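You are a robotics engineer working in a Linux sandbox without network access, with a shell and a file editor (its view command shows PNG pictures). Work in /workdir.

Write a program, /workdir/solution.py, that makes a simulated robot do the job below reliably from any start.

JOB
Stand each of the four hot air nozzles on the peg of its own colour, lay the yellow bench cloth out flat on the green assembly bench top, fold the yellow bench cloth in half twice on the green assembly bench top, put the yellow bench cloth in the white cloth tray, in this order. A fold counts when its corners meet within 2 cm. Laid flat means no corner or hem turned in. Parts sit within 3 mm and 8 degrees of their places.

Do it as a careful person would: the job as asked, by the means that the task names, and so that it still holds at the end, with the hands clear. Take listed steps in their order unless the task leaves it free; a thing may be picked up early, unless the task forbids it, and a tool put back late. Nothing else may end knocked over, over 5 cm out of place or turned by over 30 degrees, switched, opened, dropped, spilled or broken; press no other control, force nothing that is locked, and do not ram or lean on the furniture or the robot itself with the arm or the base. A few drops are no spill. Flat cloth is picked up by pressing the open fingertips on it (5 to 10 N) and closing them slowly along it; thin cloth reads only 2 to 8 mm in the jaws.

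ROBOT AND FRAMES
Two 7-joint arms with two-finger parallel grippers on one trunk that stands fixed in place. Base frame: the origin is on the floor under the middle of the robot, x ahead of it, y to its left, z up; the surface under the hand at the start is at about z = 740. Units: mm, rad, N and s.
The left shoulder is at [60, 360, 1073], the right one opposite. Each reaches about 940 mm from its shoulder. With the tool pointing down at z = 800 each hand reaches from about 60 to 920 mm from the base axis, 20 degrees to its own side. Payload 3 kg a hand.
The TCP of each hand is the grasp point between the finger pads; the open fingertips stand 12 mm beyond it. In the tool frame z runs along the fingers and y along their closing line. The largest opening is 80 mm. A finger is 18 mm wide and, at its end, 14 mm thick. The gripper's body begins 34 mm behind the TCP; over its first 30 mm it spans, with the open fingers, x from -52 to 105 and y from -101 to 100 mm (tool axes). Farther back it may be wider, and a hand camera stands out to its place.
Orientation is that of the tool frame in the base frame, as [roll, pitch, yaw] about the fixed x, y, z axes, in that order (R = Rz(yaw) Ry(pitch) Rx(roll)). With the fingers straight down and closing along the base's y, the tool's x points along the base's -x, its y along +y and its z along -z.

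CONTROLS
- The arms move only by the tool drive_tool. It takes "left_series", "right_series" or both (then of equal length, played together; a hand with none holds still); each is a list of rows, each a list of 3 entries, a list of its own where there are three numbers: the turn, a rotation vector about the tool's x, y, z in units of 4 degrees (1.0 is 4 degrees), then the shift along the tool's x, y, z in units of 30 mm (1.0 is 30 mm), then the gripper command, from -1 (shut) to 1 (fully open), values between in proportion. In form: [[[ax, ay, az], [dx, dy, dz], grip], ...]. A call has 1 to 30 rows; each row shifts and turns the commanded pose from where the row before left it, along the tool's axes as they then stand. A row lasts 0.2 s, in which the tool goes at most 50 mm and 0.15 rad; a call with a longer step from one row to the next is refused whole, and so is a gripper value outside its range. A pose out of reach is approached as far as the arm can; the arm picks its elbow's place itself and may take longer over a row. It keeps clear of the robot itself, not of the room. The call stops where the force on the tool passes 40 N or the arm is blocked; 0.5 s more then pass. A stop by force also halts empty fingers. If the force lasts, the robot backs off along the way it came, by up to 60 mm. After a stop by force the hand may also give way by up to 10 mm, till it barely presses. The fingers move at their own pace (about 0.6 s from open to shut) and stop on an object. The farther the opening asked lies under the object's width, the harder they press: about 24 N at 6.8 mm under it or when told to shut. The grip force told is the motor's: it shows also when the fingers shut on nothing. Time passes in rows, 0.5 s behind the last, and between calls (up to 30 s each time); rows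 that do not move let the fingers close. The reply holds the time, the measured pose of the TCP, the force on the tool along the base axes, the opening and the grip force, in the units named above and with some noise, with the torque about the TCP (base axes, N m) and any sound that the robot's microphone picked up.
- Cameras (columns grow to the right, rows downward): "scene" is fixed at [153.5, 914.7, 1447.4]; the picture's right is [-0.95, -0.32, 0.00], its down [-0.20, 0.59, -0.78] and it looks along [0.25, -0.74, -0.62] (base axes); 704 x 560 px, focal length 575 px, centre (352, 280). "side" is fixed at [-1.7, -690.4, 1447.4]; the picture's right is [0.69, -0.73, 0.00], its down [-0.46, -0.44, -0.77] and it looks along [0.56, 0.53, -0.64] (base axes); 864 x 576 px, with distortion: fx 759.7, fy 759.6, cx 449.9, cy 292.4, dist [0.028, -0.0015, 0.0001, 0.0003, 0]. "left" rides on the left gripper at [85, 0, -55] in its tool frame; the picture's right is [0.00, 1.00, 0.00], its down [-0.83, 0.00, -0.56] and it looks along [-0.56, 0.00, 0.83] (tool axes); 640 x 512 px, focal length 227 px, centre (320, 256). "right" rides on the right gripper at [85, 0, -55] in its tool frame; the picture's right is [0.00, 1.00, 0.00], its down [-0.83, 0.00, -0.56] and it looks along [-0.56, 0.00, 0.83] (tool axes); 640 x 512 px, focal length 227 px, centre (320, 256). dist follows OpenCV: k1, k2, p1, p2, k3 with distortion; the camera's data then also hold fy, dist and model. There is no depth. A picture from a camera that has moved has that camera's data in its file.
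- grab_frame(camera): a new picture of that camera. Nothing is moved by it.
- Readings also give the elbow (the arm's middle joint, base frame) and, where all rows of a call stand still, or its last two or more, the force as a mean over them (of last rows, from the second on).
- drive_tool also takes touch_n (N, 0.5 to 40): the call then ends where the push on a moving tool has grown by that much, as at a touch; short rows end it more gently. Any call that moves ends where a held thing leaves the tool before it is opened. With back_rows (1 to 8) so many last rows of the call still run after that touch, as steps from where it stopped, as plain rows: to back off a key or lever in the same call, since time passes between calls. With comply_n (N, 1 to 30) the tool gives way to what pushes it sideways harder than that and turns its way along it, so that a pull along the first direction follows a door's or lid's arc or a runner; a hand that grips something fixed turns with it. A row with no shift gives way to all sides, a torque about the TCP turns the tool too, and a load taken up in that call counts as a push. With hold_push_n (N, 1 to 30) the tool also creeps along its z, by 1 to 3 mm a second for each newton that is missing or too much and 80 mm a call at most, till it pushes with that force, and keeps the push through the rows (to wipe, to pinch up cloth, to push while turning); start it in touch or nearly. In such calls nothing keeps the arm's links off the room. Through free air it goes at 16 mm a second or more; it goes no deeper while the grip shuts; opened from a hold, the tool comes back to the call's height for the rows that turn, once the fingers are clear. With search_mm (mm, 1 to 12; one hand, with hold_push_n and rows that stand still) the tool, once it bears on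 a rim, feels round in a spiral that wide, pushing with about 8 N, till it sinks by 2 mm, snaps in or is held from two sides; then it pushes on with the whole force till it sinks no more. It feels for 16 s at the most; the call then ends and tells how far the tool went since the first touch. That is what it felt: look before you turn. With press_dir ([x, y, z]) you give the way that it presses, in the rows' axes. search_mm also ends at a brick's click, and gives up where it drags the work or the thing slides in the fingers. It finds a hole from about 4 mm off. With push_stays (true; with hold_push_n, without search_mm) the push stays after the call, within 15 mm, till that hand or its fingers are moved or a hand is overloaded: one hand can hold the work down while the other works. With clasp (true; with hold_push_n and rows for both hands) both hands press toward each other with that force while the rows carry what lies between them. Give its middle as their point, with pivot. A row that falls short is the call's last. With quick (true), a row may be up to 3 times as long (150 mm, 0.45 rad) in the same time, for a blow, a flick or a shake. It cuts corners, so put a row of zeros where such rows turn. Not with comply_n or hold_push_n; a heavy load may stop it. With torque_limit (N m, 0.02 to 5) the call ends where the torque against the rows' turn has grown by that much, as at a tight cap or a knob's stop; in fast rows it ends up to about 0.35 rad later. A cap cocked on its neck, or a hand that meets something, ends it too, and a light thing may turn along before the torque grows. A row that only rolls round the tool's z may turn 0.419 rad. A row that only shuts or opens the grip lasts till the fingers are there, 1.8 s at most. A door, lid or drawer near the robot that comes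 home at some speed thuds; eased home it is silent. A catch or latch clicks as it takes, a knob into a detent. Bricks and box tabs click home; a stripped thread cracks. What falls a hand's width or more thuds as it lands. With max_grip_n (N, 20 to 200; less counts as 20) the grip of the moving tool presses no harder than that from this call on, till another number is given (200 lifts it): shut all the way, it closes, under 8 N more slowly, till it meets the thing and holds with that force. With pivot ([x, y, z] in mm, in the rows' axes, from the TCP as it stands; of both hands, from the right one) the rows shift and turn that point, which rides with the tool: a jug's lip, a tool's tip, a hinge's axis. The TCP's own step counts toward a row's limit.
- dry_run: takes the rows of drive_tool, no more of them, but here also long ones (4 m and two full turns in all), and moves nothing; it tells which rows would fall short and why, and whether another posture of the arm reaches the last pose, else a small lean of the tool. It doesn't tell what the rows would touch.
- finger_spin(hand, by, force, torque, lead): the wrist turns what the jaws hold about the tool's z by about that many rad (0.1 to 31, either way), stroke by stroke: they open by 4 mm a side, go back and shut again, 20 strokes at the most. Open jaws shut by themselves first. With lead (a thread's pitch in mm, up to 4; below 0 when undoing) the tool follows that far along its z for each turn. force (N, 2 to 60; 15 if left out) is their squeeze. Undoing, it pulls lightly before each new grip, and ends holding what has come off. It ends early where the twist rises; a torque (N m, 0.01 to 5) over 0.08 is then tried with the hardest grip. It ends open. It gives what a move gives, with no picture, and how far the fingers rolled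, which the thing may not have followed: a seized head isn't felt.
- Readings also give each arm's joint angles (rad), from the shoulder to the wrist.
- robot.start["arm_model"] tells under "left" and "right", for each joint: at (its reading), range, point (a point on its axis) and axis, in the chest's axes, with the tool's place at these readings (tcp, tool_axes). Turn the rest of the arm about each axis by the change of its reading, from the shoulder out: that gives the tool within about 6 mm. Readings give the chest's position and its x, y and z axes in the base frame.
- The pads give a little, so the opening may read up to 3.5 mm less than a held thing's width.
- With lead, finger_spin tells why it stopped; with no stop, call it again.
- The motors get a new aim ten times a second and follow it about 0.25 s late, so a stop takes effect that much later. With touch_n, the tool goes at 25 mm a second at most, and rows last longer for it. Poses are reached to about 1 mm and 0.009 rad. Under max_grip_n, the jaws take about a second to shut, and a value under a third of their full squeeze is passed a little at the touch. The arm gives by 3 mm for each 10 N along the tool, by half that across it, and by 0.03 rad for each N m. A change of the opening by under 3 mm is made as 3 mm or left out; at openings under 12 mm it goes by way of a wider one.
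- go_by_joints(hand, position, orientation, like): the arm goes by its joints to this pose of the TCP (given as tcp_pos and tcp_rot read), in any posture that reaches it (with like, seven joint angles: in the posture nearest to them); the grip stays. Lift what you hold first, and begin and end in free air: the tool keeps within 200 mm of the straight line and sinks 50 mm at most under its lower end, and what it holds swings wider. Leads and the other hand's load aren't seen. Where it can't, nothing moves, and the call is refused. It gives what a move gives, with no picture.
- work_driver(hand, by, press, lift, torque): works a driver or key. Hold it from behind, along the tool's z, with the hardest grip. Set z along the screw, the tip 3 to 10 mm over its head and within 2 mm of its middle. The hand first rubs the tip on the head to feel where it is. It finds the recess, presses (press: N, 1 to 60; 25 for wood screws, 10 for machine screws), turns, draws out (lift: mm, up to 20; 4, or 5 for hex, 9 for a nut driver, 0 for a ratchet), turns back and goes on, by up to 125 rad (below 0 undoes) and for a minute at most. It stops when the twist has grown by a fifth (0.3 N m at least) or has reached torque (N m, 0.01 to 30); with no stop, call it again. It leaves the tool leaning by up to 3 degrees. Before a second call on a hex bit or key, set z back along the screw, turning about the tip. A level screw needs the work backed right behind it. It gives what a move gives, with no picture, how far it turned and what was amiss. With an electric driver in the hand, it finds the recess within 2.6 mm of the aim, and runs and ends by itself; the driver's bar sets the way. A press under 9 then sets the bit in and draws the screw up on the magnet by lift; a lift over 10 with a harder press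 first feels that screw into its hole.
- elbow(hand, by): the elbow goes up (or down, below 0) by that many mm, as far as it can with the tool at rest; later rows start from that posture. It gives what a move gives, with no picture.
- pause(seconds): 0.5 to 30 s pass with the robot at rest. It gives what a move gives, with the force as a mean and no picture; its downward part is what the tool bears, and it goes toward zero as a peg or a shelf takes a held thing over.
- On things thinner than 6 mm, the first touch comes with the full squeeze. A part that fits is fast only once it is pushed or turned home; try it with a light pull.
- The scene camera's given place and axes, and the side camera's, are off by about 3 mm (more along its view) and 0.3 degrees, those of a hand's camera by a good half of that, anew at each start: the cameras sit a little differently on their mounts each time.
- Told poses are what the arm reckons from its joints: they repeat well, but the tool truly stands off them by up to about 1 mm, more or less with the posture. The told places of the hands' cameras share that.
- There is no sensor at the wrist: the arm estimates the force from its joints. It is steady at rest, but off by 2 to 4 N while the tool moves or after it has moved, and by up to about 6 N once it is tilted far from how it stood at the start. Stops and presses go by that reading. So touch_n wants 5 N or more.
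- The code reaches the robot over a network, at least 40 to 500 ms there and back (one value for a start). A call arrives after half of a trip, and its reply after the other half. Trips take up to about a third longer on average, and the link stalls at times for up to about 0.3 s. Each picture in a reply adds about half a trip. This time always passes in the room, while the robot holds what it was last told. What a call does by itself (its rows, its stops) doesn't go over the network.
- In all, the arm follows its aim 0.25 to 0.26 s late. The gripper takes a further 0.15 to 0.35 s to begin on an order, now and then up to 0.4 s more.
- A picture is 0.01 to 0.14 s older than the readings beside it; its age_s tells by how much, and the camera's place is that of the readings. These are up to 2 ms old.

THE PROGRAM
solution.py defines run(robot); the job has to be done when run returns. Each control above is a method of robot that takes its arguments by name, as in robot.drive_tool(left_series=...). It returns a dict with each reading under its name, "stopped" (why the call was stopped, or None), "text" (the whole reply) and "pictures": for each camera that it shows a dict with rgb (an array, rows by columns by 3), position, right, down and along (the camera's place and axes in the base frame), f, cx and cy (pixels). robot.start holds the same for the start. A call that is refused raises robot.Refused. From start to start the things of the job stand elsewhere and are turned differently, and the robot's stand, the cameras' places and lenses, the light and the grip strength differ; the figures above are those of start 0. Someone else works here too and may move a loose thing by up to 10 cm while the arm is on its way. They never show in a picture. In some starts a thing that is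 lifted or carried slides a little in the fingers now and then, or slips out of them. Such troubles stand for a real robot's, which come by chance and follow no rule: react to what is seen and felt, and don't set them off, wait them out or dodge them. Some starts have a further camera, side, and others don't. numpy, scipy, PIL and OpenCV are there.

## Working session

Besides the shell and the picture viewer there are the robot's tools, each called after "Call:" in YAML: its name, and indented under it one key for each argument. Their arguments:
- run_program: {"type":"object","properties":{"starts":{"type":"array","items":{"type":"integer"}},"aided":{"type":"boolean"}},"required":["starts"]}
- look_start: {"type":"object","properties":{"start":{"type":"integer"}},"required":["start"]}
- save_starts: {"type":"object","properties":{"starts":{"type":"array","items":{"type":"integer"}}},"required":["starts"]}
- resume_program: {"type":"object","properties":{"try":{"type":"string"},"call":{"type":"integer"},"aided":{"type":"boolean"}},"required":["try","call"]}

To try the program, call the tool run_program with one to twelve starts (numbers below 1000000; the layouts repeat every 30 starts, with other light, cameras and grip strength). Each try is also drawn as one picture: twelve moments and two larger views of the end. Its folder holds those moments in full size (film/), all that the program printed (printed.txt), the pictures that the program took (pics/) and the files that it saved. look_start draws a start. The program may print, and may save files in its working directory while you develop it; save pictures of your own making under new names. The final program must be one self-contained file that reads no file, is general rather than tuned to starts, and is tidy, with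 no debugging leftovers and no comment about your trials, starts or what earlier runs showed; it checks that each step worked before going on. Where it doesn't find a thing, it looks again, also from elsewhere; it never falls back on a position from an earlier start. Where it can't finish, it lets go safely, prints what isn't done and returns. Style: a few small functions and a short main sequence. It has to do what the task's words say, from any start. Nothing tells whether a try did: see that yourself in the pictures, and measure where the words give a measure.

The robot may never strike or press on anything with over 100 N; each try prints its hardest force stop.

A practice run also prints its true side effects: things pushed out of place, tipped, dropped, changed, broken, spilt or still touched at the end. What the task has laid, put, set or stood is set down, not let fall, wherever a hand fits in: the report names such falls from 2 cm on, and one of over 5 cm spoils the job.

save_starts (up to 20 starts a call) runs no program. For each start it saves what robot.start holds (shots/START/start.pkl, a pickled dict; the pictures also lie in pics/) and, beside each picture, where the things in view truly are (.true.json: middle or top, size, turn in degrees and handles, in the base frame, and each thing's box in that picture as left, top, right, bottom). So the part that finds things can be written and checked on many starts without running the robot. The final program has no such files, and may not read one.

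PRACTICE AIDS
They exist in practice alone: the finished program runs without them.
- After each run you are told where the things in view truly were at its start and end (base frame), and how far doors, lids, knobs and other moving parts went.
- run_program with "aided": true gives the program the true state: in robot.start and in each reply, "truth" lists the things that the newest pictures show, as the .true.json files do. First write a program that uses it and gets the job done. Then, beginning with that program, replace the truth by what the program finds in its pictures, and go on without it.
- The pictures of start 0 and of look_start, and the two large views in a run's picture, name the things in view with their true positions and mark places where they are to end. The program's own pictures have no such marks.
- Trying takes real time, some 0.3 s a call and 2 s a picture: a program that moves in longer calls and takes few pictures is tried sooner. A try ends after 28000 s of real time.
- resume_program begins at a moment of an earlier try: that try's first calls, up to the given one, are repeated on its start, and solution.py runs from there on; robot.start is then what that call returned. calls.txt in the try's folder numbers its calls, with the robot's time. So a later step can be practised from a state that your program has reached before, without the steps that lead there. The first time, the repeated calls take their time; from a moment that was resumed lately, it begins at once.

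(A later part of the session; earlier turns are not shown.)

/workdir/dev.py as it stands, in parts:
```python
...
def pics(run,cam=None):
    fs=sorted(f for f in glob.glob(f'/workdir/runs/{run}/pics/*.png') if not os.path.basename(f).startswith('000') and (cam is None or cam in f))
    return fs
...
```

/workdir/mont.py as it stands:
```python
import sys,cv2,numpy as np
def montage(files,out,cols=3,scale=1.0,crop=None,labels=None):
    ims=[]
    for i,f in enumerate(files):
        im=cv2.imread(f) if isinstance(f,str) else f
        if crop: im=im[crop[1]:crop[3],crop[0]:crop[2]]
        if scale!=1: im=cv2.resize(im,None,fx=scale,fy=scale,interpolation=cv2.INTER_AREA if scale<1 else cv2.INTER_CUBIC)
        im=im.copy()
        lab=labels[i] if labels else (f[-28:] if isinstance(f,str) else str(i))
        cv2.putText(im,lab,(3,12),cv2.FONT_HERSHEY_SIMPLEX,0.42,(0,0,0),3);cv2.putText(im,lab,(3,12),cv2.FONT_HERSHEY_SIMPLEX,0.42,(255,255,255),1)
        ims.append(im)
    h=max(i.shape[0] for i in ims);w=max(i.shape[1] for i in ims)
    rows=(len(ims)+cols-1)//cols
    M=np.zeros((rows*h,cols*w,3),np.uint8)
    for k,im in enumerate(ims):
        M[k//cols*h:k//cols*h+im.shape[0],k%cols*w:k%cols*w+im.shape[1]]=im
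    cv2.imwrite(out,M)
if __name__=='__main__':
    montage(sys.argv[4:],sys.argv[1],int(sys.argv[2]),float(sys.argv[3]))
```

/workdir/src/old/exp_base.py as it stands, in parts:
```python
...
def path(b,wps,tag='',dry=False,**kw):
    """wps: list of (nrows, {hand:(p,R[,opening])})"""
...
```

```bash
cd /workdir; cat src/dbg.py src/x2.py dev.py; cat src/old/exp_base.py
```

```text
# ---- development only
import time, pickle, json, traceback
T0=time.time(); LOG=open('log.txt','w'); SPY=None
def log(*a): print(*a,file=LOG,flush=True)
def why(t):
    if not t: return ''
    for k,v in (('changed by as much','TOUCH'),('left the tool','LEFT-TOOL'),('passed its limit','FORCE-STOP'),('it sank','SANK')):
        if k in t: return v+t[10:18]
    return t[:120]
def short(x):
    if isinstance(x,np.ndarray): return str(np.round(x,2 if abs(x).max()<1.01 else 1).tolist()) if x.size<=24 else f'arr{x.shape}'
    if isinstance(x,(float,np.floating)): return f'{x:.1f}'
    if isinstance(x,dict): return '{'+', '.join(f'{k}:{short(v)}' for k,v in x.items())+'}'
    if isinstance(x,(list,tuple)): return (type(x).__name__ if hasattr(x,'_fields') else '')+'('+', '.join(map(short,x))+')'
    if isinstance(x,(str,int,bool,np.bool_,np.integer,type(None))): return str(x)
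    return type(x).__name__
def trace(*names):
    for n in names:
        def wrapf(f,n=n):
            def g(*a,**k):
                r=f(*a,**k); log(f'   > {n}',*[short(x) for x in a if isinstance(x,str)],'=',short(r)[:600]); return r
            return g
        globals()[n]=wrapf(globals()[n])
class Spy:
    cloth_on=False; noz_on=False
    def __init__(s,robot):
        global SPY; SPY=s
        s.r=robot; s.Refused=robot.Refused; s.start=robot.start; s.truth={}; s.n=0
        if 'left_tcp_pos' not in s.start: s.start=robot.pause(seconds=0.5)
        s.last=s.start; s.note(robot.start)
    def note(s,rep):
        for t in rep.get('truth') or []: s.truth[t['name']]=t
    def __getattr__(s,name):
        f=getattr(s.r,name)
        def call(**kw):
            rep=f(**kw); s.n+=1; s.note(rep)
            if name=='grab_frame':
                tr=rep.get('truth') or []
                log(f"[{time.time()-T0:4.0f}] #{s.n} pic {kw['camera']}",*[f"cloth {np.array(t['own_corners']).astype(int).tolist()} {t['lies_open']}" for t in tr if 'own_corners' in t and s.cloth_on],*[f"{t['name'][:3]} {np.array(t['centre']).astype(int).tolist()} t{t['tilt']}" for t in tr if t['name'].endswith('nozzle') and s.noz_on])
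                if tr: json.dump(tr,open(f'truth_{s.n:03d}.json','w'))
            elif name=='dry_run':
                if 'every row is in reach' not in rep: log(f"#{s.n} dry:",rep['text'][:200].replace('\n',' '))
            else:
                s.last=rep
                hands=[h for h in HANDS if h+'_series' in kw or kw.get('hand')==h] or HANDS
                ex={k:v for k,v in rep.items() if k not in('stopped','text','t','truth','pictures','stops so far') and not k.startswith(('stopped in','left_','right_','chest','left joints','right joints'))}
                log(f"[{time.time()-T0:4.0f}] #{s.n} t={rep['t']} {name[:5]} {why(rep.get('stopped'))}",*[f"|{h[0]} {rep[h+'_tcp_pos']} F{rep[h+'_force']} o{rep[h+'_opening']}" for h in hands],ex or '')
            return rep
        return call
trace('find_rack','find_nozzle','look_closely','best_grasp','lower_until_touch','put_aside')
def run(robot):
    spy=Spy(robot); spy.noz_on=True; rig=Rig(spy)
    rig.go('left',Pose(vec(520,300,1060),0,-25))
    try: rack_nozzles(rig); print('done')
    except Trouble as e: print('trouble',e)
    except Exception: print(traceback.format_exc())
import glob,json,cv2,numpy as np,sys,os,importlib.util
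from mont import montage
def lib(*parts):
    src=''.join(open(f).read() for f in sorted(glob.glob('/workdir/src/[a-h]_*.py')))
    m=type(sys)('sol'); sys.modules['sol']=m; exec(compile(src,'/tmp/sol_all.py','exec'),m.__dict__); open('/tmp/sol_all.py','w').write(src); return m
def pics(run,cam=None):
    fs=sorted(f for f in glob.glob(f'/workdir/runs/{run}/pics/*.png') if not os.path.basename(f).startswith('000') and (cam is None or cam in f))
    return fs
def load(f):
    p=json.load(open(f[:-4]+'.json')); p['rgb']=cv2.imread(f)[:,:,::-1].copy(); return p
def truths(run):
    T={};out=[]
    for f in sorted(glob.glob(f'/workdir/runs/{run}/truth_*.json')):
        for t in json.load(open(f)): T[t['name']]=t
        out.append(dict(T))
    return out
import time, pickle
import numpy as np, cv2
from scipy.spatial.transform import Rotation as Rot

def down(yaw=0.0, tilt=0.0):
    """fingers down; yaw 0: camera on the robot side, closing along y. tilt>0: fingers point away from the camera side"""
    R0=np.array([[-1,0,0],[0,1,0],[0,0,-1.]])
    return Rot.from_euler('z',np.radians(yaw)).as_matrix()@R0@Rot.from_euler('y',-np.radians(tilt)).as_matrix()

class Bot:
    def __init__(s,robot):
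        s.r=robot; s.last=robot.start if 'left_tcp_pos' in robot.start else robot.pause(seconds=0.5); s.grip={h:(-1 if s.last[h+'_grip_force']>5 else min(1,s.last[h+'_opening']/40-1)) for h in('left','right')}; s.n=0; s.t0=time.time()
    def pose(s,h):
        return np.array(s.last[h+'_tcp_pos'],float), Rot.from_euler('xyz',s.last[h+'_tcp_rot']).as_matrix()
    def take(s,rep,tag='',hands=None):
        if 'left_tcp_pos' in rep: s.last=rep
        l=s.last
        print(f"[{time.time()-s.t0:4.0f}] t={l['t']} {tag} {(rep.get('stopped') or '')[:70]}", *[f"|{h[0]} {l[h+'_tcp_pos']} F{l[h+'_force']} o{l[h+'_opening']}" for h in (hands or ('left','right'))],flush=True)
        ex={k:v for k,v in rep.items() if k not in('stopped','text','t','truth','pictures') and not k.startswith(('left_','right_','chest','left joints','right joints'))}
        if ex: print('   extra',ex)
        return rep
    def go(s,left=None,right=None,v=40,w=0.14,n=None,hold=0,tag='',**kw):
        tg={h:t for h,t in(('left',left),('right',right)) if t is not None}
        N=1;info={}
        for h,t in tg.items():
            p0,R0=s.pose(h); p1=p0 if t[0] is None else np.array(t[0],float); R1=R0 if len(t)<2 or t[1] is None else t[1]
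            g=s.grip[h] if len(t)<3 else t[2]/40-1
            rv=Rot.from_matrix(R0.T@R1).as_rotvec(); info[h]=(p0,R0,p1,rv,g)
            N=max(N,int(np.ceil(np.linalg.norm(p1-p0)/v)),int(np.ceil(np.linalg.norm(rv)/w)))
        if n: N=n
        ser={}
        for h,(p0,R0,p1,rv,g) in info.items():
            rows=[]
            for i in range(N):
                Ri=R0@Rot.from_rotvec(rv*i/N).as_matrix()
                rows.append([(rv/N/np.radians(4)).tolist(),(Ri.T@(p1-p0)/N/30).tolist(),float(s.grip[h]+(g-s.grip[h])*(i+1)/N)])
            rows+=[[[0,0,0],[0,0,0],float(g)]]*hold
            ser[h+'_series']=rows; s.grip[h]=g
        for k in range(0,N+hold,30):
            rep=s.take(s.r.drive_tool(**{a:b[k:k+30] for a,b in ser.items()},**kw),tag,list(tg))
            if rep['stopped']: break
        return rep
    def pic(s,c,name=None):
        rep=s.r.grab_frame(camera=c); p=rep['pictures'][c]
        s.n+=1
        pickle.dump(dict(p,truth=rep.get('truth'),rd={k:v for k,v in s.last.items() if k not in('pictures','arm_model','truth')}),open(f'{name or "p"}_{s.n:03d}_{c}.pkl','wb'))
        s.truth=rep.get('truth'); s.cl=None
        for t in s.truth or []:
            if 'own_corners' in t: s.cl=np.array(t['own_corners']); print('   pic',s.n,c,s.cl.astype(int).tolist(),t['lies_open'],flush=True)
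        return p

def rz(a): return Rot.from_euler('z',np.radians(a)).as_matrix()
def ry(a): return Rot.from_euler('y',np.radians(a)).as_matrix()
def rx(a): return Rot.from_euler('x',np.radians(a)).as_matrix()
def unit(v): v=np.array(v,float); return v/np.linalg.norm(v)
def yaw_of(camdir): return np.degrees(np.arctan2(-camdir[1],-camdir[0]))
def pinch(b,hands,op,push=7,still=4,n=6):
    ser={}
    for h in hands:
        g0=op/40-1
        ser[h+'_series']=[[[0,0,0],[0,0,0],g0]]*still+[[[0,0,0],[0,0,0],g0+(-1-g0)*(i+1)/n] for i in range(n)]
        b.grip[h]=-1
    rep=b.take(b.r.drive_tool(**ser,hold_push_n=push),'pinch',hands)
    print(rep['text'][:0], [b.last[h+'_grip_force'] for h in hands])
def path(b,wps,tag='',dry=False,**kw):
    """wps: list of (nrows, {hand:(p,R[,opening])})"""
    hands=list(wps[0][1]); ser={h:[] for h in hands}
    Ns=[N for N,w in wps]
    for h in hands:
        p0,R0=b.pose(h)
        for k,(N,w) in enumerate(wps):
            t=w[h]; p1=p0 if t[0] is None else np.array(t[0],float); R1=R0 if len(t)<2 or t[1] is None else t[1]
            Ns[k]=max(Ns[k],int(np.ceil(np.linalg.norm(p1-p0)/48)),int(np.ceil(Rot.from_matrix(R0.T@R1).magnitude()/0.145))); p0,R0=p1,R1
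    wps=[(N,w) for N,(_,w) in zip(Ns,wps)]
    for h in hands:
        p0,R0=b.pose(h); g0=b.grip[h]
        for N,w in wps:
            t=w[h]; p1=p0 if t[0] is None else np.array(t[0],float); R1=R0 if len(t)<2 or t[1] is None else t[1]; g=g0 if len(t)<3 else t[2]/40-1
            rv=Rot.from_matrix(R0.T@R1).as_rotvec()
            for i in range(N):
                Ri=R0@Rot.from_rotvec(rv*i/N).as_matrix()
                ser[h].append([(rv/N/np.radians(4)).tolist(),(Ri.T@(p1-p0)/N/30).tolist(),float(g0+(g-g0)*(i+1)/N)])
            p0,R0,g0=p1,R1,g
        if not dry: b.grip[h]=g0
    if dry:
        rep=b.r.dry_run(**{h+'_series':r[:30] for h,r in ser.items()}); print('DRY',{k:v for k,v in rep.items() if k not in('text','truth')}); return rep
    for k in range(0,len(ser[hands[0]]),30):
        rep=b.take(b.r.drive_tool(**{h+'_series':r[k:k+30] for h,r in ser.items()},**kw),tag,hands)
        if rep['stopped']: break
def pinch(b,hands,op,push=7,still=4,n=8,tail=2):
    ser={}
    for h in hands:
        g0=op/40-1
        ser[h+'_series']=[[[0,0,0],[0,0,0],g0]]*still+[[[0,0,0],[0.004*(-1)**i,0,0],g0+(-1-g0)*min(1,(i+1)/n)] for i in range(n+tail)]
        b.grip[h]=-1
    rep=b.take(b.r.drive_tool(**ser,hold_push_n=push),'pinch',hands)
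    print([b.last[h+'_grip_force'] for h in hands])
def pinch2(b,hands,op,dz=-3.0,n=8):
    """position controlled"""
    b.go(**{h:(b.pose(h)[0]*[1,1,0]+[0,0,754+dz],None) for h in hands},n=2,hold=1)
    ser={}
    for h in hands:
        g0=op/40-1
        ser[h+'_series']=[[[0,0,0],[0.01*(-1)**i,0,0],g0+(-1-g0)*min(1,(i+1)/n)] for i in range(n)]+[[[0,0,0],[0,0,0],-1]]
        b.grip[h]=-1
    rep=b.take(b.r.drive_tool(**ser),'pinch',hands)
    print([b.last[h+'_grip_force'] for h in hands])
def both(x,y,z,L,t=0,a=0,op=0,out=0):
    e=rz(a)@[0,L/2,0]
    return dict(left=(np.array([x,y,z])+e,rz(a)@ry(t)@down(-90,out),op),right=(np.array([x,y,z])-e,rz(a)@ry(t)@down(90,out),op))
def squeeze(b,spec,n=8,tag=''):
    ser={}
    for h,s in spec.items():
        g0=b.grip[h]; d=b.pose(h)[1].T@np.array([*s,0.])/n/30
        ser[h+'_series']=[[[0,0,0],(d+[0.01*(-1)**i,0,0]).tolist(),g0+(-1-g0)*min(1,(i+1)/n)] for i in range(n)]+[[[0,0,0],[0,0,0],-1]]
        b.grip[h]=-1
    b.take(b.r.drive_tool(**ser),'pinch '+tag,list(spec))

def squeeze(b,spec,n=3,tag=''):
    ser={}
    for h,s in spec.items():
        op=(b.grip[h]+1)*40; ops=list(np.linspace(op,13,n+1)[1:])+[0]; o0=op; ser[h+'_series']=[]
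        for o in ops:
            d=b.pose(h)[1].T@np.array([*s,0.])*(o0-o)/op/30; o0=o
            ser[h+'_series'].append([[0,0,0],d.tolist(),o/40-1])
        ser[h+'_series'].append([[0,0,0],[0,0,0],-1])
        b.grip[h]=-1
    b.take(b.r.drive_tool(**ser),'pinch '+tag,list(spec))
```

```bash
cd /workdir; ls runs/004_start0 runs/004_start0/pics runs/005_start0 runs/005_start0/pics view | head -150; cat mont.py vis.py; for i in 1 2 3 4 5; do echo "--- e$i"; cat src/old/e$i.py; done
```

```text
runs/004_start0:
calls.txt
film
film.png
p_001_right.pkl
p_002_right.pkl
p_003_right.pkl
p_004_left.pkl
p_005_scene.pkl
p_006_left.pkl
p_007_left.pkl
pics
printed.txt
solution.py

runs/004_start0/pics:
029_right.json
029_right.png
032_right.json
032_right.png
036_right.json
036_right.png
041_left.json
041_left.png
042_scene.json
042_scene.png
044_left.json
044_left.png
047_left.json
047_left.png

runs/005_start0:
calls.txt
film
film.png
p_001_left.pkl
p_002_left.pkl
p_003_left.pkl
p_004_left.pkl
p_005_scene.pkl
p_006_side.pkl
p_007_left.pkl
p_008_scene.pkl
p_009_left.pkl
p_010_scene.pkl
pics
printed.txt
solution.py

runs/005_start0/pics:
050_left.json
050_left.png
051_left.json
051_left.png
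053_left.json
053_left.png
057_left.json
057_left.png
059_scene.json
059_scene.png
060_side.json
060_side.png
061_left.json
061_left.png
064_scene.json
064_scene.png
070_left.json
070_left.png
071_scene.json
071_scene.png

view:
a.png
b.png
import sys,cv2,numpy as np
def montage(files,out,cols=3,scale=1.0,crop=None,labels=None):
    ims=[]
    for i,f in enumerate(files):
        im=cv2.imread(f) if isinstance(f,str) else f
        if crop: im=im[crop[1]:crop[3],crop[0]:crop[2]]
        if scale!=1: im=cv2.resize(im,None,fx=scale,fy=scale,interpolation=cv2.INTER_AREA if scale<1 else cv2.INTER_CUBIC)
        im=im.copy()
        lab=labels[i] if labels else (f[-28:] if isinstance(f,str) else str(i))
        cv2.putText(im,lab,(3,12),cv2.FONT_HERSHEY_SIMPLEX,0.42,(0,0,0),3);cv2.putText(im,lab,(3,12),cv2.FONT_HERSHEY_SIMPLEX,0.42,(255,255,255),1)
        ims.append(im)
    h=max(i.shape[0] for i in ims);w=max(i.shape[1] for i in ims)
    rows=(len(ims)+cols-1)//cols
    M=np.zeros((rows*h,cols*w,3),np.uint8)
    for k,im in enumerate(ims):
        M[k//cols*h:k//cols*h+im.shape[0],k%cols*w:k%cols*w+im.shape[1]]=im
    cv2.imwrite(out,M)
if __name__=='__main__':
    montage(sys.argv[4:],sys.argv[1],int(sys.argv[2]),float(sys.argv[3]))
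import numpy as np,cv2,pickle,json
def load(f):
    if f.endswith('.pkl'): return pickle.load(open(f,'rb'))
    p=json.load(open(f[:-4]+'.json')); p['rgb']=cv2.imread(f)[:,:,::-1].copy(); return p
def proj(p,X):
    d=np.asarray(X,float)-p['position']; z=d@np.array(p['along'])
    x=d@np.array(p['right'])/z; y=d@np.array(p['down'])/z
    if 'dist' in p:
        k=p['dist'];r=x*x+y*y;s=1+k[0]*r+k[1]*r*r+k[4]*r**3
        x,y=x*s+2*k[2]*x*y+k[3]*(r+2*x*x),y*s+k[2]*(r+2*y*y)+2*k[3]*x*y
    u=np.stack([p['cx']+p['f']*x,p['cy']+p.get('fy',p['f'])*y],-1); u[z<=0]=-1e4
    return u
def ortho(p,z=742,xr=(350,900),yr=(-300,350),res=1.0,grid=True):
    xs=np.arange(xr[1],xr[0],-res);ys=np.arange(yr[1],yr[0],-res)
    X,Y=np.meshgrid(xs,ys,indexing='ij')
    u=proj(p,np.stack([X,Y,np.full_like(X,z)],-1)).astype(np.float32)-0.5
    im=cv2.remap(p['rgb'][:,:,::-1].copy(),u[...,0],u[...,1],cv2.INTER_LINEAR)
    if grid:
        for x in range(xr[0]//50*50+50,xr[1],50): cv2.putText(im,f'-{x}',(0,int((xr[1]-x)/res)+4),0,0.35,(255,255,255),1)
        for y in range(yr[0]//50*50+50,yr[1],50): cv2.putText(im,f'|{y}',(int((yr[1]-y)/res)-1,im.shape[0]-4),0,0.35,(255,255,255),1)
    return im
--- e1
def run(robot):
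    b=Bot(robot)
    print(robot.start['truth'])
    rep=b.go(right=([500,-300,900],down(0)),left=([560,100,950],down(0)))
    print(rep['text']); print([k for k in rep])
    rep=robot.grab_frame(camera='right'); print(rep['text']); print([k for k in rep])
    b.pic('left')
    b.go(right=([600,-300,830],down(0,-10)));b.pic('right')
    b.go(right=([420,-384,800],down(0,0)));b.pic('right')
    b.go(right=([420,-384,850],down(0,0)))
    b.go(right=([470,-290,830],down(0,0)));b.pic('right')
    b.go(right=([470,-290,850],down(60,20)));b.pic('right')
    b.go(right=([500,-290,950],down(90,0)))
    b.go(left=([500,0,950],down(-90,30)));b.pic('left')
    b.go(left=([534,97,900],down(0,0)))
    b.go(left=([534,97,775],down(0,0)))
    b.go(left=([534,97,745],down(0,0)),touch_n=6)
    b.pic('left')
    b.go(left=(None,None,0),n=8,hold=2)
    b.go(left=([534,97,1150],down(0,0)))
    b.go(right=([560,-200,1000],down(90,50)))
    b.pic('right');b.pic('scene');b.pic('side');b.pic('left')
    print(b.truth)
--- e2
def run(robot):
    b=Bot(robot)
    b.pic('right')
    c=b.cl[np.argmin(b.cl[:,2])]
    R=down(90,70); d=R[:,2]
    g=c+[0,0,18]
    b.go(right=(g-70*d,R))
    b.pic('right')
    b.go(right=(g+3*d,R))
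    b.go(right=(None,None,0),n=1,hold=2)
    b.pic('right')
    b.go(right=([560,-50,1150],down(90,20)),left=([535,150,1050],down(-30,20)))
    b.go(left=(None,None,80),n=1,hold=1)
    b.go(right=([560,-50,1300],down(90,20)),left=([560,280,1100],down(-90,50)))
    b.pic('left');b.pic('scene')
    b.go(right=([560,-50,1300],down(0,0)))
    b.pic('left')
    b.go(right=([560,-50,1300],down(-60,0)))
    b.pic('left')
--- e3
def run(robot):
    b=Bot(robot)
    b.go(right=([560,-20,1380],down(90,30)),left=([560,250,1000],down(-90,55)),hold=3)
    b.pic('left');b.pic('left')
    c=b.cl[np.argmin(b.cl[:,2])]
    R=down(-90,70); d=R[:,2]
    g=c+[0,0,18]
    b.go(left=(g-70*d,R))
    b.pic('left'); c=b.cl[np.argmin(b.cl[:,2])];g=c+[0,0,18]
    b.go(left=(g+3*d,R))
    b.go(left=(None,None,0),n=1,hold=1)
    b.pic('left')
    L=np.linalg.norm(b.pose('left')[0]-b.pose('right')[0]); print('L',L)
    y0=-25
    b.go(right=([520,y0-L/2+5,1030],down(90,20)),left=([520,y0+L/2-5,1030],down(-90,20)))
    b.pic('scene');b.pic('side');b.pic('left')
    b.go(right=([520,y0-L/2+5,970],down(90,20)),left=([520,y0+L/2-5,970],down(-90,20)))
    b.go(right=([780,y0-L/2+5,775],down(90,20)),left=([780,y0+L/2-5,775],down(-90,20)),v=30)
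    b.pic('scene')
    b.go(left=([780,y0+L/2-40,765],down(-90,20)))
    b.go(left=(None,None,50),n=1)
    b.go(left=([740,y0+L/2-40,900],down(-90,20)))
    b.go(left=([700,50,1000],down(0,-30),80))
    b.pic('left');b.pic('scene')
--- e4
def run(robot):
    b=Bot(robot)
    b.pic('left')
    B=b.cl[0][:2];A=b.cl[1][:2]
    u=unit(A-B); w=np.array([-u[1],u[0]])
    g=B+16*u+28*w
    R=down(yaw_of(-u)); print(yaw_of(-u))
    b.go(left=([*g,860],R,40))
    b.go(left=([*g,758],R,40))
    b.pic('left')
    pinch(b,['left'],40)
    b.pic('left')
    b.go(left=([*g,800],R))
    b.pic('left')
    L=np.linalg.norm(g-b.pose('right')[0][:2]);print('L',L)
    y0=30
    RL=ry(-20)@down(-90);RR=ry(-20)@down(90)
    b.go(left=([700,y0+L/2,1160],RL),right=([700,y0-L/2,1160],RR),v=35)
    b.pic('scene');b.pic('side')
    def both(x,z,t): return dict(left=([x,y0+L/2,z],ry(t)@down(-90)),right=([x,y0-L/2,z],ry(t)@down(90)))
    path(b,[(4,both(830,1150,-25)),(5,both(790,1050,-20)),(14,both(480,790,0)),(3,both(450,757,0))])
    b.pic('scene')
    b.go(left=(None,None,40),right=(None,None,40),n=2)
    b.go(left=([600,100,1000],down(0,-30),80),right=([500,-250,1000],down(0,0),80))
    b.pic('left');b.pic('scene')
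--- e5
def run(robot):
    b=Bot(robot)
    b.pic('left')
    B=b.cl[0][:2];C=b.cl[3][:2]
    u=unit(C-B); w=np.array([u[1],-u[0]])
    gr=B+18*u+24*w; gl=C-18*u+24*w
    RR=down(0); RL=down(-180,-12)
    b.go(left=([*gl,900],RL,36),right=([gr[0],-100,900],RR,36))
    b.go(left=([*gl,800],RL,36),right=([*gr,800],RR,36))
    b.go(left=([*gl,758],RL,36),right=([*gr,758],RR,36))
    pinch(b,['left','right'],36)
    b.pic('left');b.pic('right')
    L=np.linalg.norm(gl-gr);print('L',L)
    y0=45
    def both(x,z,t=0,a=0,op=0): 
        e=rz(a)@[0,L/2,0]
        return dict(left=(np.array([x,y0,z])+e,rz(a)@ry(t)@down(-90),op),right=(np.array([x,y0,z])-e,rz(a)@ry(t)@down(90),op))
    path(b,[(6,dict(left=([gl[0]-30,gl[1]-30,950],down(-180,-12)),right=([gr[0]-30,gr[1]-30,950],RR))),(6,both(620,1060,0,-45)),(6,both(720,1070,-10,0))])
    b.pic('scene')
    path(b,[(3,both(740,1020,-10)),(10,both(470,790,0)),(2,both(440,770,0))])
    b.pic('scene');b.pic('left')
    path(b,[(2,both(430,770,0,0,40)),(3,both(415,775,0,0,40))])
    b.pic('left')
    b.go(left=([560,80,1000],down(0,-30),80),right=([500,-250,1000],down(0,0),80))
    b.pic('left');b.pic('scene')
```

View /workdir/start0/pics/000_scene.png

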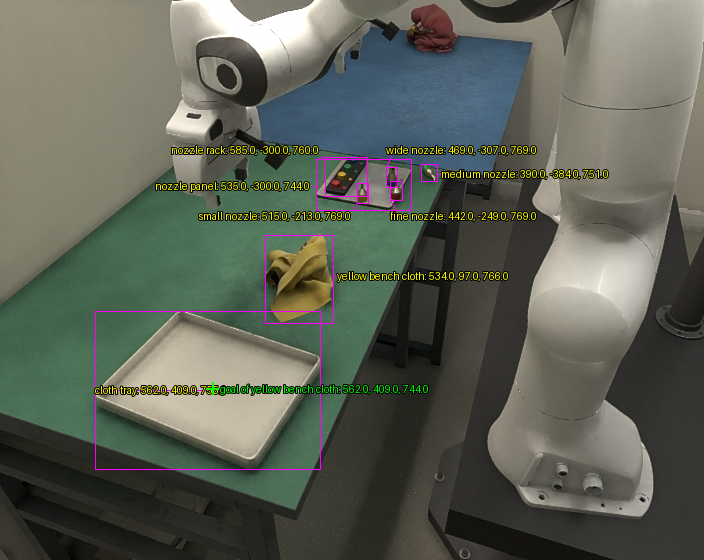

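```bash
cd /workdir; python3 - <<'E'
from dev import *
fs=pics('003_start0')[-4:]+pics('004_start0')+pics('005_start0')
print(len(fs))
montage(fs[:12],'view/a.png',4,0.5)
montage(fs[12:]+pics('006_start0')[-4:],'view/b.png',4,0.5)
E
for i in 6 7 8 9 10; do echo "--- e$i"; cat src/old/e$i.py; done
```

```text
21
--- e6
def run(robot):
    b=Bot(robot)
    gl=b.pose('left')[0][:2];gr=b.pose('right')[0][:2]
    RR=down(0)
    L=np.linalg.norm(gl-gr);print('L',L)
    y0=45
    def both(x,z,t=0,a=0,op=0,y0=y0): 
        e=rz(a)@[0,L/2,0]
        return dict(left=(np.array([x,y0,z])+e,rz(a)@ry(t)@down(-90),op),right=(np.array([x,y0,z])-e,rz(a)@ry(t)@down(90),op))
    path(b,[(6,dict(left=([gl[0]-30,gl[1]-30,950],down(-180,-12)),right=([gr[0]-30,gr[1]-30,950],RR))),(6,both(620,1060,0,-45)),(6,both(720,1070,-10,0))],dry=True)
    w=[(5,both(620,880,0,-75,y0=90)),(6,both(640,1060,0,-35)),(6,both(720,1070,-10,0))]
    path(b,w,dry=True)
    path(b,w)
    b.pic('scene')
    path(b,[(3,both(740,1020,-10)),(10,both(470,790,0)),(2,both(440,770,0))])
    b.pic('scene');b.pic('left')
    path(b,[(2,both(430,770,0,0,40)),(3,both(415,775,0,0,40))])
    b.pic('left')
    b.go(left=([560,80,1000],down(0,-30),80),right=([500,-250,1000],down(0,0),80))
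    b.pic('left');b.pic('scene')
--- e7
def run(robot):
    b=Bot(robot)
    gl=np.array([543,250-18.]);gr=np.array([535,-158+18.])
    L=np.linalg.norm(gl-gr);y0=46
    def both(x,z,t=0,a=0,op=0,y0=y0): 
        e=rz(a)@[0,L/2,0]
        return dict(left=(np.array([x,y0,z])+e,rz(a)@ry(t)@down(-90),op),right=(np.array([x,y0,z])-e,rz(a)@ry(t)@down(90),op))
    b.go(left=([*gl,860],down(-90),36),right=([*gr,860],down(90),36))
    b.go(left=([*gl,765],down(-90),36),right=([*gr,765],down(90),36))
    pinch2(b,['left','right'],36)
    b.pic('left')
    path(b,[(6,both(540,910))])
    b.pic('scene')
    path(b,[(2,both(560,890)),(6,both(690,775)),(2,both(710,762))])
    b.pic('left')
    path(b,[(2,both(720,762,op=40)),(3,both(725,850,op=40))])
    b.go(left=([640,80,1000],down(0,-30),80),right=([500,-250,1000],down(0,0),80))
    b.pic('left');b.pic('scene')
    c=b.cl; hem=c[:,0].mean(); yc=c[:,1].mean()
    g=np.array([hem+72,yc])
    b.go(left=([*g,860],down(0),40))
    b.go(left=([*g,765],down(0),40))
    pinch2(b,['left'],40)
    b.pic('left')
    b.go(left=([*g,975],down(0)),v=30)
    b.pic('scene');b.pic('side')
    path(b,[(2,dict(left=([g[0],g[1]-60,975],))),(2,dict(left=([g[0],g[1]-40,950],))),(8,dict(left=([g[0],g[1]+150,775],))),(2,dict(left=([g[0],g[1]+170,764],)))])
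    path(b,[(2,dict(left=([g[0],g[1]+180,764],None,40))),(3,dict(left=([g[0],g[1]+180,850],)))])
    b.go(left=([640,120,950],down(0,-30),80))
    b.pic('left');b.pic('scene')
--- e8
def epinch(b,spec,n=8,tag=''):
    """spec: hand -> (xy of tcp, R, opening, shift vector while closing, z)"""
    b.go(**{h:([*s[0],830],s[1],s[2]) for h,s in spec.items()})
    b.go(**{h:([*s[0],765],s[1],s[2]) for h,s in spec.items()})
    b.go(**{h:([*s[0],s[4]],s[1],s[2]) for h,s in spec.items()},n=2,hold=1)
    ser={}
    for h,s in spec.items():
        g0=s[2]/40-1; d=s[1].T@np.array([*s[3],0.])/n/30
        ser[h+'_series']=[[[0,0,0],(d+[0.01*(-1)**i,0,0]).tolist(),g0+(-1-g0)*min(1,(i+1)/n)] for i in range(n)]+[[[0,0,0],[0,0,0],-1]]
        b.grip[h]=-1
    b.take(b.r.drive_tool(**ser),'pinch '+tag,list(spec))
    b.go(**{h:(b.pose(h)[0]+[0,0,45],None) for h in spec},tag='lift')
    for h in spec: b.pic(h)
    b.go(**{h:(b.pose(h)[0]-[0,0,38],None) for h in spec})
    b.go(**{h:(b.pose(h)[0]+[0,0,1],None,40) for h in spec},n=1)
    b.go(**{h:(b.pose(h)[0]+[0,0,70],None,40) for h in spec})
def run(robot):
    b=Bot(robot)
    b.go(left=([680,240,860],down(0)),right=([680,-140,860],down(0)))
    b.pic('left');b.pic('right')
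    epinch(b,dict(left=([665,250-14],rx(-4)@down(0),44,[0,0],751),right=([665,-152+14],rx(4)@down(0),44,[0,20],751)),tag='ends')
    epinch(b,dict(left=([583,160],down(0,-10),40,[0,0],751),right=([722,-60],down(0,0),40,[0,0],751)),tag='sides')
--- e9
def run(robot):
    b=Bot(robot)
    gl=b.pose('left')[0][:2];gr=b.pose('right')[0][:2];u=gl-gr
    L=np.linalg.norm(gl-gr); m=(gl+gr)/2; a=np.degrees(np.arctan2(u[1],u[0]))-90
    L+=2;y0=30
    w=[(3,both(m[0],m[1]-20,840,L,0,a+10)),(6,both(600,80,1050,L,0,a/2)),(7,both(760,y0,1190,L,-25,0)),(3,both(860,y0,1170,L,-40,0))]
    path(b,w,dry=True);path(b,w)
    b.pic('scene')
    path(b,[(3,both(820,y0,1120,L,-30)),(12,both(450,y0,785,L,0)),(3,both(415,y0,762,L,0)),(2,both(412,y0,752,L,0))])
    b.pic('left')
    path(b,[(6,both(384,y0,752,L,0,0,44)),(1,both(382,y0,752,L,0,0,44)),(3,both(382,y0,830,L,0,0,44))])
    b.pic('left');b.pic('right')
    b.go(left=([580,80,1050],down(0,-34),80),right=([500,-250,1000],down(0,0),80))
    b.pic('left')
    c=b.cl; o=c[np.argsort(c[:,1])]; r=o[:2,:2].mean(0); l=o[2:,:2].mean(0); u=unit(l-r)
    gl=l-16*u;gr=r+16*u;L=np.linalg.norm(gl-gr); m=(gl+gr)/2; a=np.degrees(np.arctan2(u[1],u[0]))-90
    path(b,[(6,both(*m,830,L,0,a,36)),(2,both(*m,765,L,0,a,36)),(2,both(*m,751,L,0,a,36))])
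    squeeze(b,dict(left=[0,0],right=[0,0]))
    L+=4
    path(b,[(7,both(*m,985,L,0,a))])
    b.pic('scene')
    path(b,[(3,both(m[0]-130,m[1],975,L,0,0)),(2,both(m[0]-90,m[1],950,L,0,0)),(8,both(m[0]+130,m[1],778,L,0,0)),(3,both(m[0]+180,m[1],762,L,0,0))])
    b.pic('left')
    path(b,[(2,both(m[0]+190,m[1],762,L,0,0,40)),(3,both(m[0]+195,m[1],850,L,0,0,40))])
    b.go(left=([680,50,950],down(0,-34),80),right=([500,-250,1000],down(0,0),80))
    b.pic('left')
--- e10
def run(robot):
    b=Bot(robot)
    b.go(left=([560,100,1050],down(0),0),right=([560,-150,1050],down(90,56)))
    b.pic('right')
    b.go(left=([560,60,1000],down(0),0),right=([530,-130,1050],down(90,56)))
    b.pic('right')
    b.go(left=([560,60,1000],down(-90),0))
    b.pic('right')
    b.go(left=([560,100,1000],down(-180),0))
    b.go(left=([560,60,1000],down(-270),0))
    b.pic('right')
    b.go(left=([560,170,950],down(-90),80),right=([560,-170,950],down(90)))
    import io,contextlib
    for L in (175,265):
      for out in (0,12):
        print('L',L,'out',out)
        for x in (480,600,700):
            for y in (-60,30,120):
                s=''
                for a in (-90,-60,-45,-30,0,30,45,60,90):
                    w=[(1,both(x,y,900,330,0,a,80,out)),(1,both(x,y,900,L,0,a,80,out)),(1,both(x,y,752,L,0,a,80,out))]
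                    with contextlib.redirect_stdout(io.StringIO()): r=path(b,w,dry=True)
                    t=r['text']
                    s+=' ok ' if 'every row' in t else (' '+('L' if 'left hand' in t else 'R')+('m' if 'other arm' in t else 's' if 'stretched' in t else '?')+' ')
                    if 'every row' not in t and 'other arm' not in t and 'stretched' not in t: print(t)
                print(x,y,s)
```

View /workdir/view/a.png

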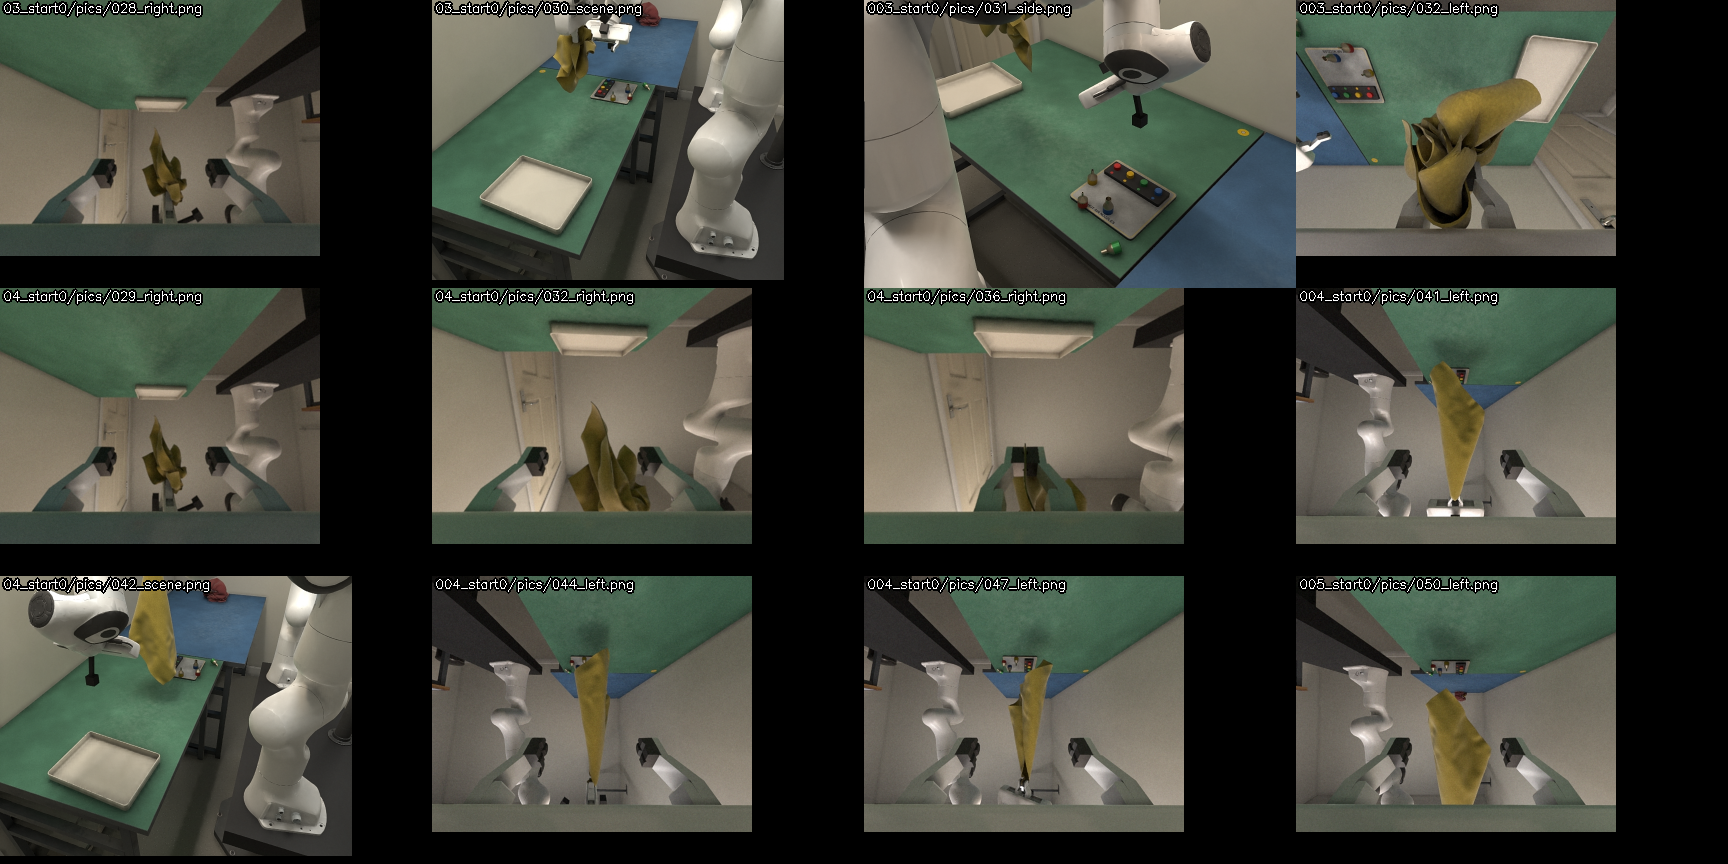

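View /workdir/view/b.png

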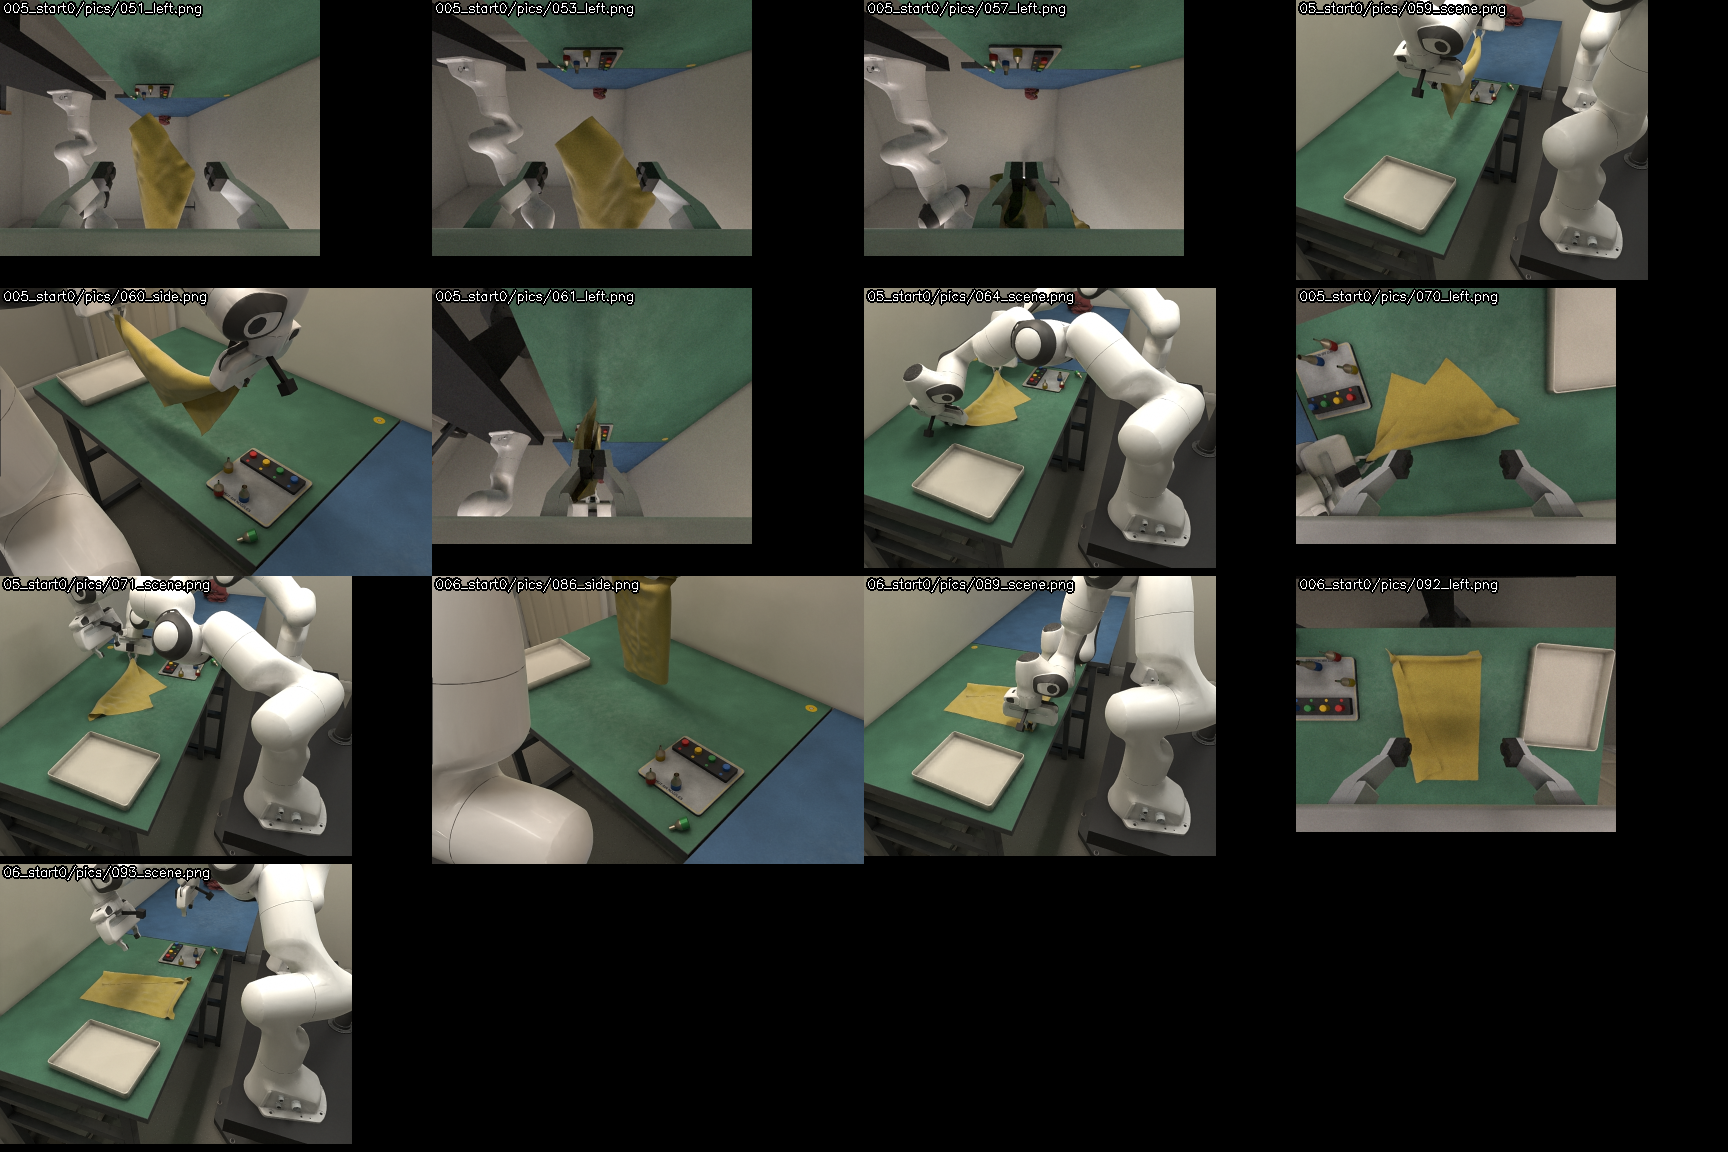

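```bash
cd /workdir; python3 - <<'E'
from dev import *
from vis import ortho
for r in ['008','009','010','011','012','013']: print(r,[os.path.basename(f) for f in pics(r+'_start0')])
ims=[];lab=[]
for r in ['008','009','011','012']:
    for f in pics(r+'_start0','left')+pics(r+'_start0','right'):
        ims.append(f);lab.append(f[14:])
montage(ims,'view/a.png',5,0.6,crop=(0,0,640,440),labels=lab)
E
tail -n 30 runs/012_start0/printed.txt | cut -c1-220
```

```text
008 ['106_scene.png', '108_scene.png', '109_left.png', '111_left.png', '113_left.png', '114_scene.png']
009 ['121_left.png', '124_scene.png', '126_left.png', '129_left.png', '131_scene.png', '136_left.png', '139_scene.png', '140_side.png', '144_left.png', '145_scene.png']
010 ['133_left.png', '134_right.png', '141_left.png', '142_right.png', '152_left.png', '153_right.png']
011 ['120_left.png', '121_right.png']
012 ['131_scene.png', '133_left.png', '135_left.png', '136_right.png', '139_left.png', '143_scene.png', '145_left.png', '148_left.png']
013 ['002_right.png', '004_right.png', '007_right.png', '011_right.png']
DRY {'stopped': None, 'every row is in reach': '', 'pictures': {}}
[  21] t=173.3   |l [859.1, 160.3, 1165.8] F[-0.1, -2.8, 0.8] o2.2 |r [858.5, -101.7, 1168.0] F[1.0, -2.4, -1.9] o1.8
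   pic 1 scene [[889, -129, 789], [917, 152, 784], [869, 174, 1154], [868, -119, 1143]] 0.08
[  37] t=178.3   |l [414.3, 163.7, 755.0] F[0.8, -2.8, 9.9] o2.5 |r [414.5, -99.1, 755.4] F[0.4, 0.5, 2.8] o2.2
   pic 2 left [[788, -122, 741], [787, 173, 741], [415, 177, 740], [428, -115, 740]] 0.9
[  42] t=179.5  stopped in row 1 (right hand): the force on the tool passed its limit  |l [414.3, 163.7, 755.1] F[1.9, -0.8, 0.4] o6.8 |r [415.2, -98.9, 755.3] F[-1.4, -0.5, 3.5] o3.2
   extra {'stops so far': '1, the hardest at 40 N', 'stopped in row 1 (right hand)': 'the force on the tool passed its limit at 40 N (the readings are from after the stop); the commanded pose is now the measured one'}
   pic 3 left [[788, -122, 741], [787, 173, 741], [420, 179, 741], [426, -115, 741]] 0.91
   pic 4 right [[788, -122, 741], [787, 173, 741], [420, 179, 742], [426, -115, 741]] 0.91
[  52] t=183.3   |l [580.8, 79.5, 1049.0] F[0.4, 0.1, -2.9] o79.9 |r [499.6, -250.8, 1000.0] F[-1.5, 0.1, -1.0] o79.6
   extra {'stops so far': '1, the hardest at 40 N'}
   pic 5 left [[789, -122, 742], [785, 173, 741], [414, 167, 741], [427, -128, 744]] 0.91
[  59] t=187.5   |l [599.9, 152.7, 754.1] F[0.5, -0.4, 5.9] o35.6 |r [606.8, -108.5, 754.4] F[-2.2, -2.2, 8.8] o35.6
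   extra {'stops so far': '1, the hardest at 40 N'}
[  65] t=189.8 pinch  stopped in row 3 (right hand): the held thing left the tool; the comma |l [600.6, 152.8, 754.5] F[0.5, -1.2, 2.8] o13.0 |r [608.2, -107.9, 754.8] F[-0.3, 0.2, -0.2] o13.3
   extra {'stops so far': '1, the hardest at 40 N', 'stopped in row 3 (right hand)': 'the held thing left the tool; the commanded pose is now the measured one'}
[  68] t=191.9   |l [599.7, 156.4, 983.6] F[2.3, -0.8, 0.3] o0.0 |r [607.4, -111.2, 984.1] F[-0.4, 0.5, -1.1] o0.0
   extra {'stops so far': '1, the hardest at 40 N'}
   pic 6 scene [[779, -124, 742], [778, 172, 741], [416, 168, 741], [428, -127, 741]] 0.88
[  74] t=196.1   |l [784.0, 155.3, 763.5] F[1.0, -1.2, 0.3] o0.0 |r [784.4, -110.4, 763.6] F[-1.0, -0.4, -1.2] o0.0
   extra {'stops so far': '1, the hardest at 40 N'}
   pic 7 left [[779, -124, 742], [778, 172, 741], [416, 168, 741], [428, -127, 741]] 0.88
[  79] t=198.2   |l [799.2, 156.5, 849.6] F[1.3, -2.4, -0.4] o40.0 |r [798.4, -111.0, 849.6] F[-0.1, -0.2, -0.1] o40.0
   extra {'stops so far': '1, the hardest at 40 N'}
[  82] t=200.9   |l [718.8, 87.3, 916.5] F[1.4, -0.3, -1.7] o69.8 |r [575.1, -215.4, 961.2] F[-0.3, 1.2, -1.4] o69.8
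   extra {'left hand out of reach, approached as far as the arm can': 'row 9 (row 9: the arm is stretched; short by 16.0 mm and 0.14 rad)', 'stops so far': '1, the hardest at 40 N'}
   pic 8 left [[779, -124, 742], [778, 172, 741], [416, 168, 741], [428, -127, 741]] 0.88
```

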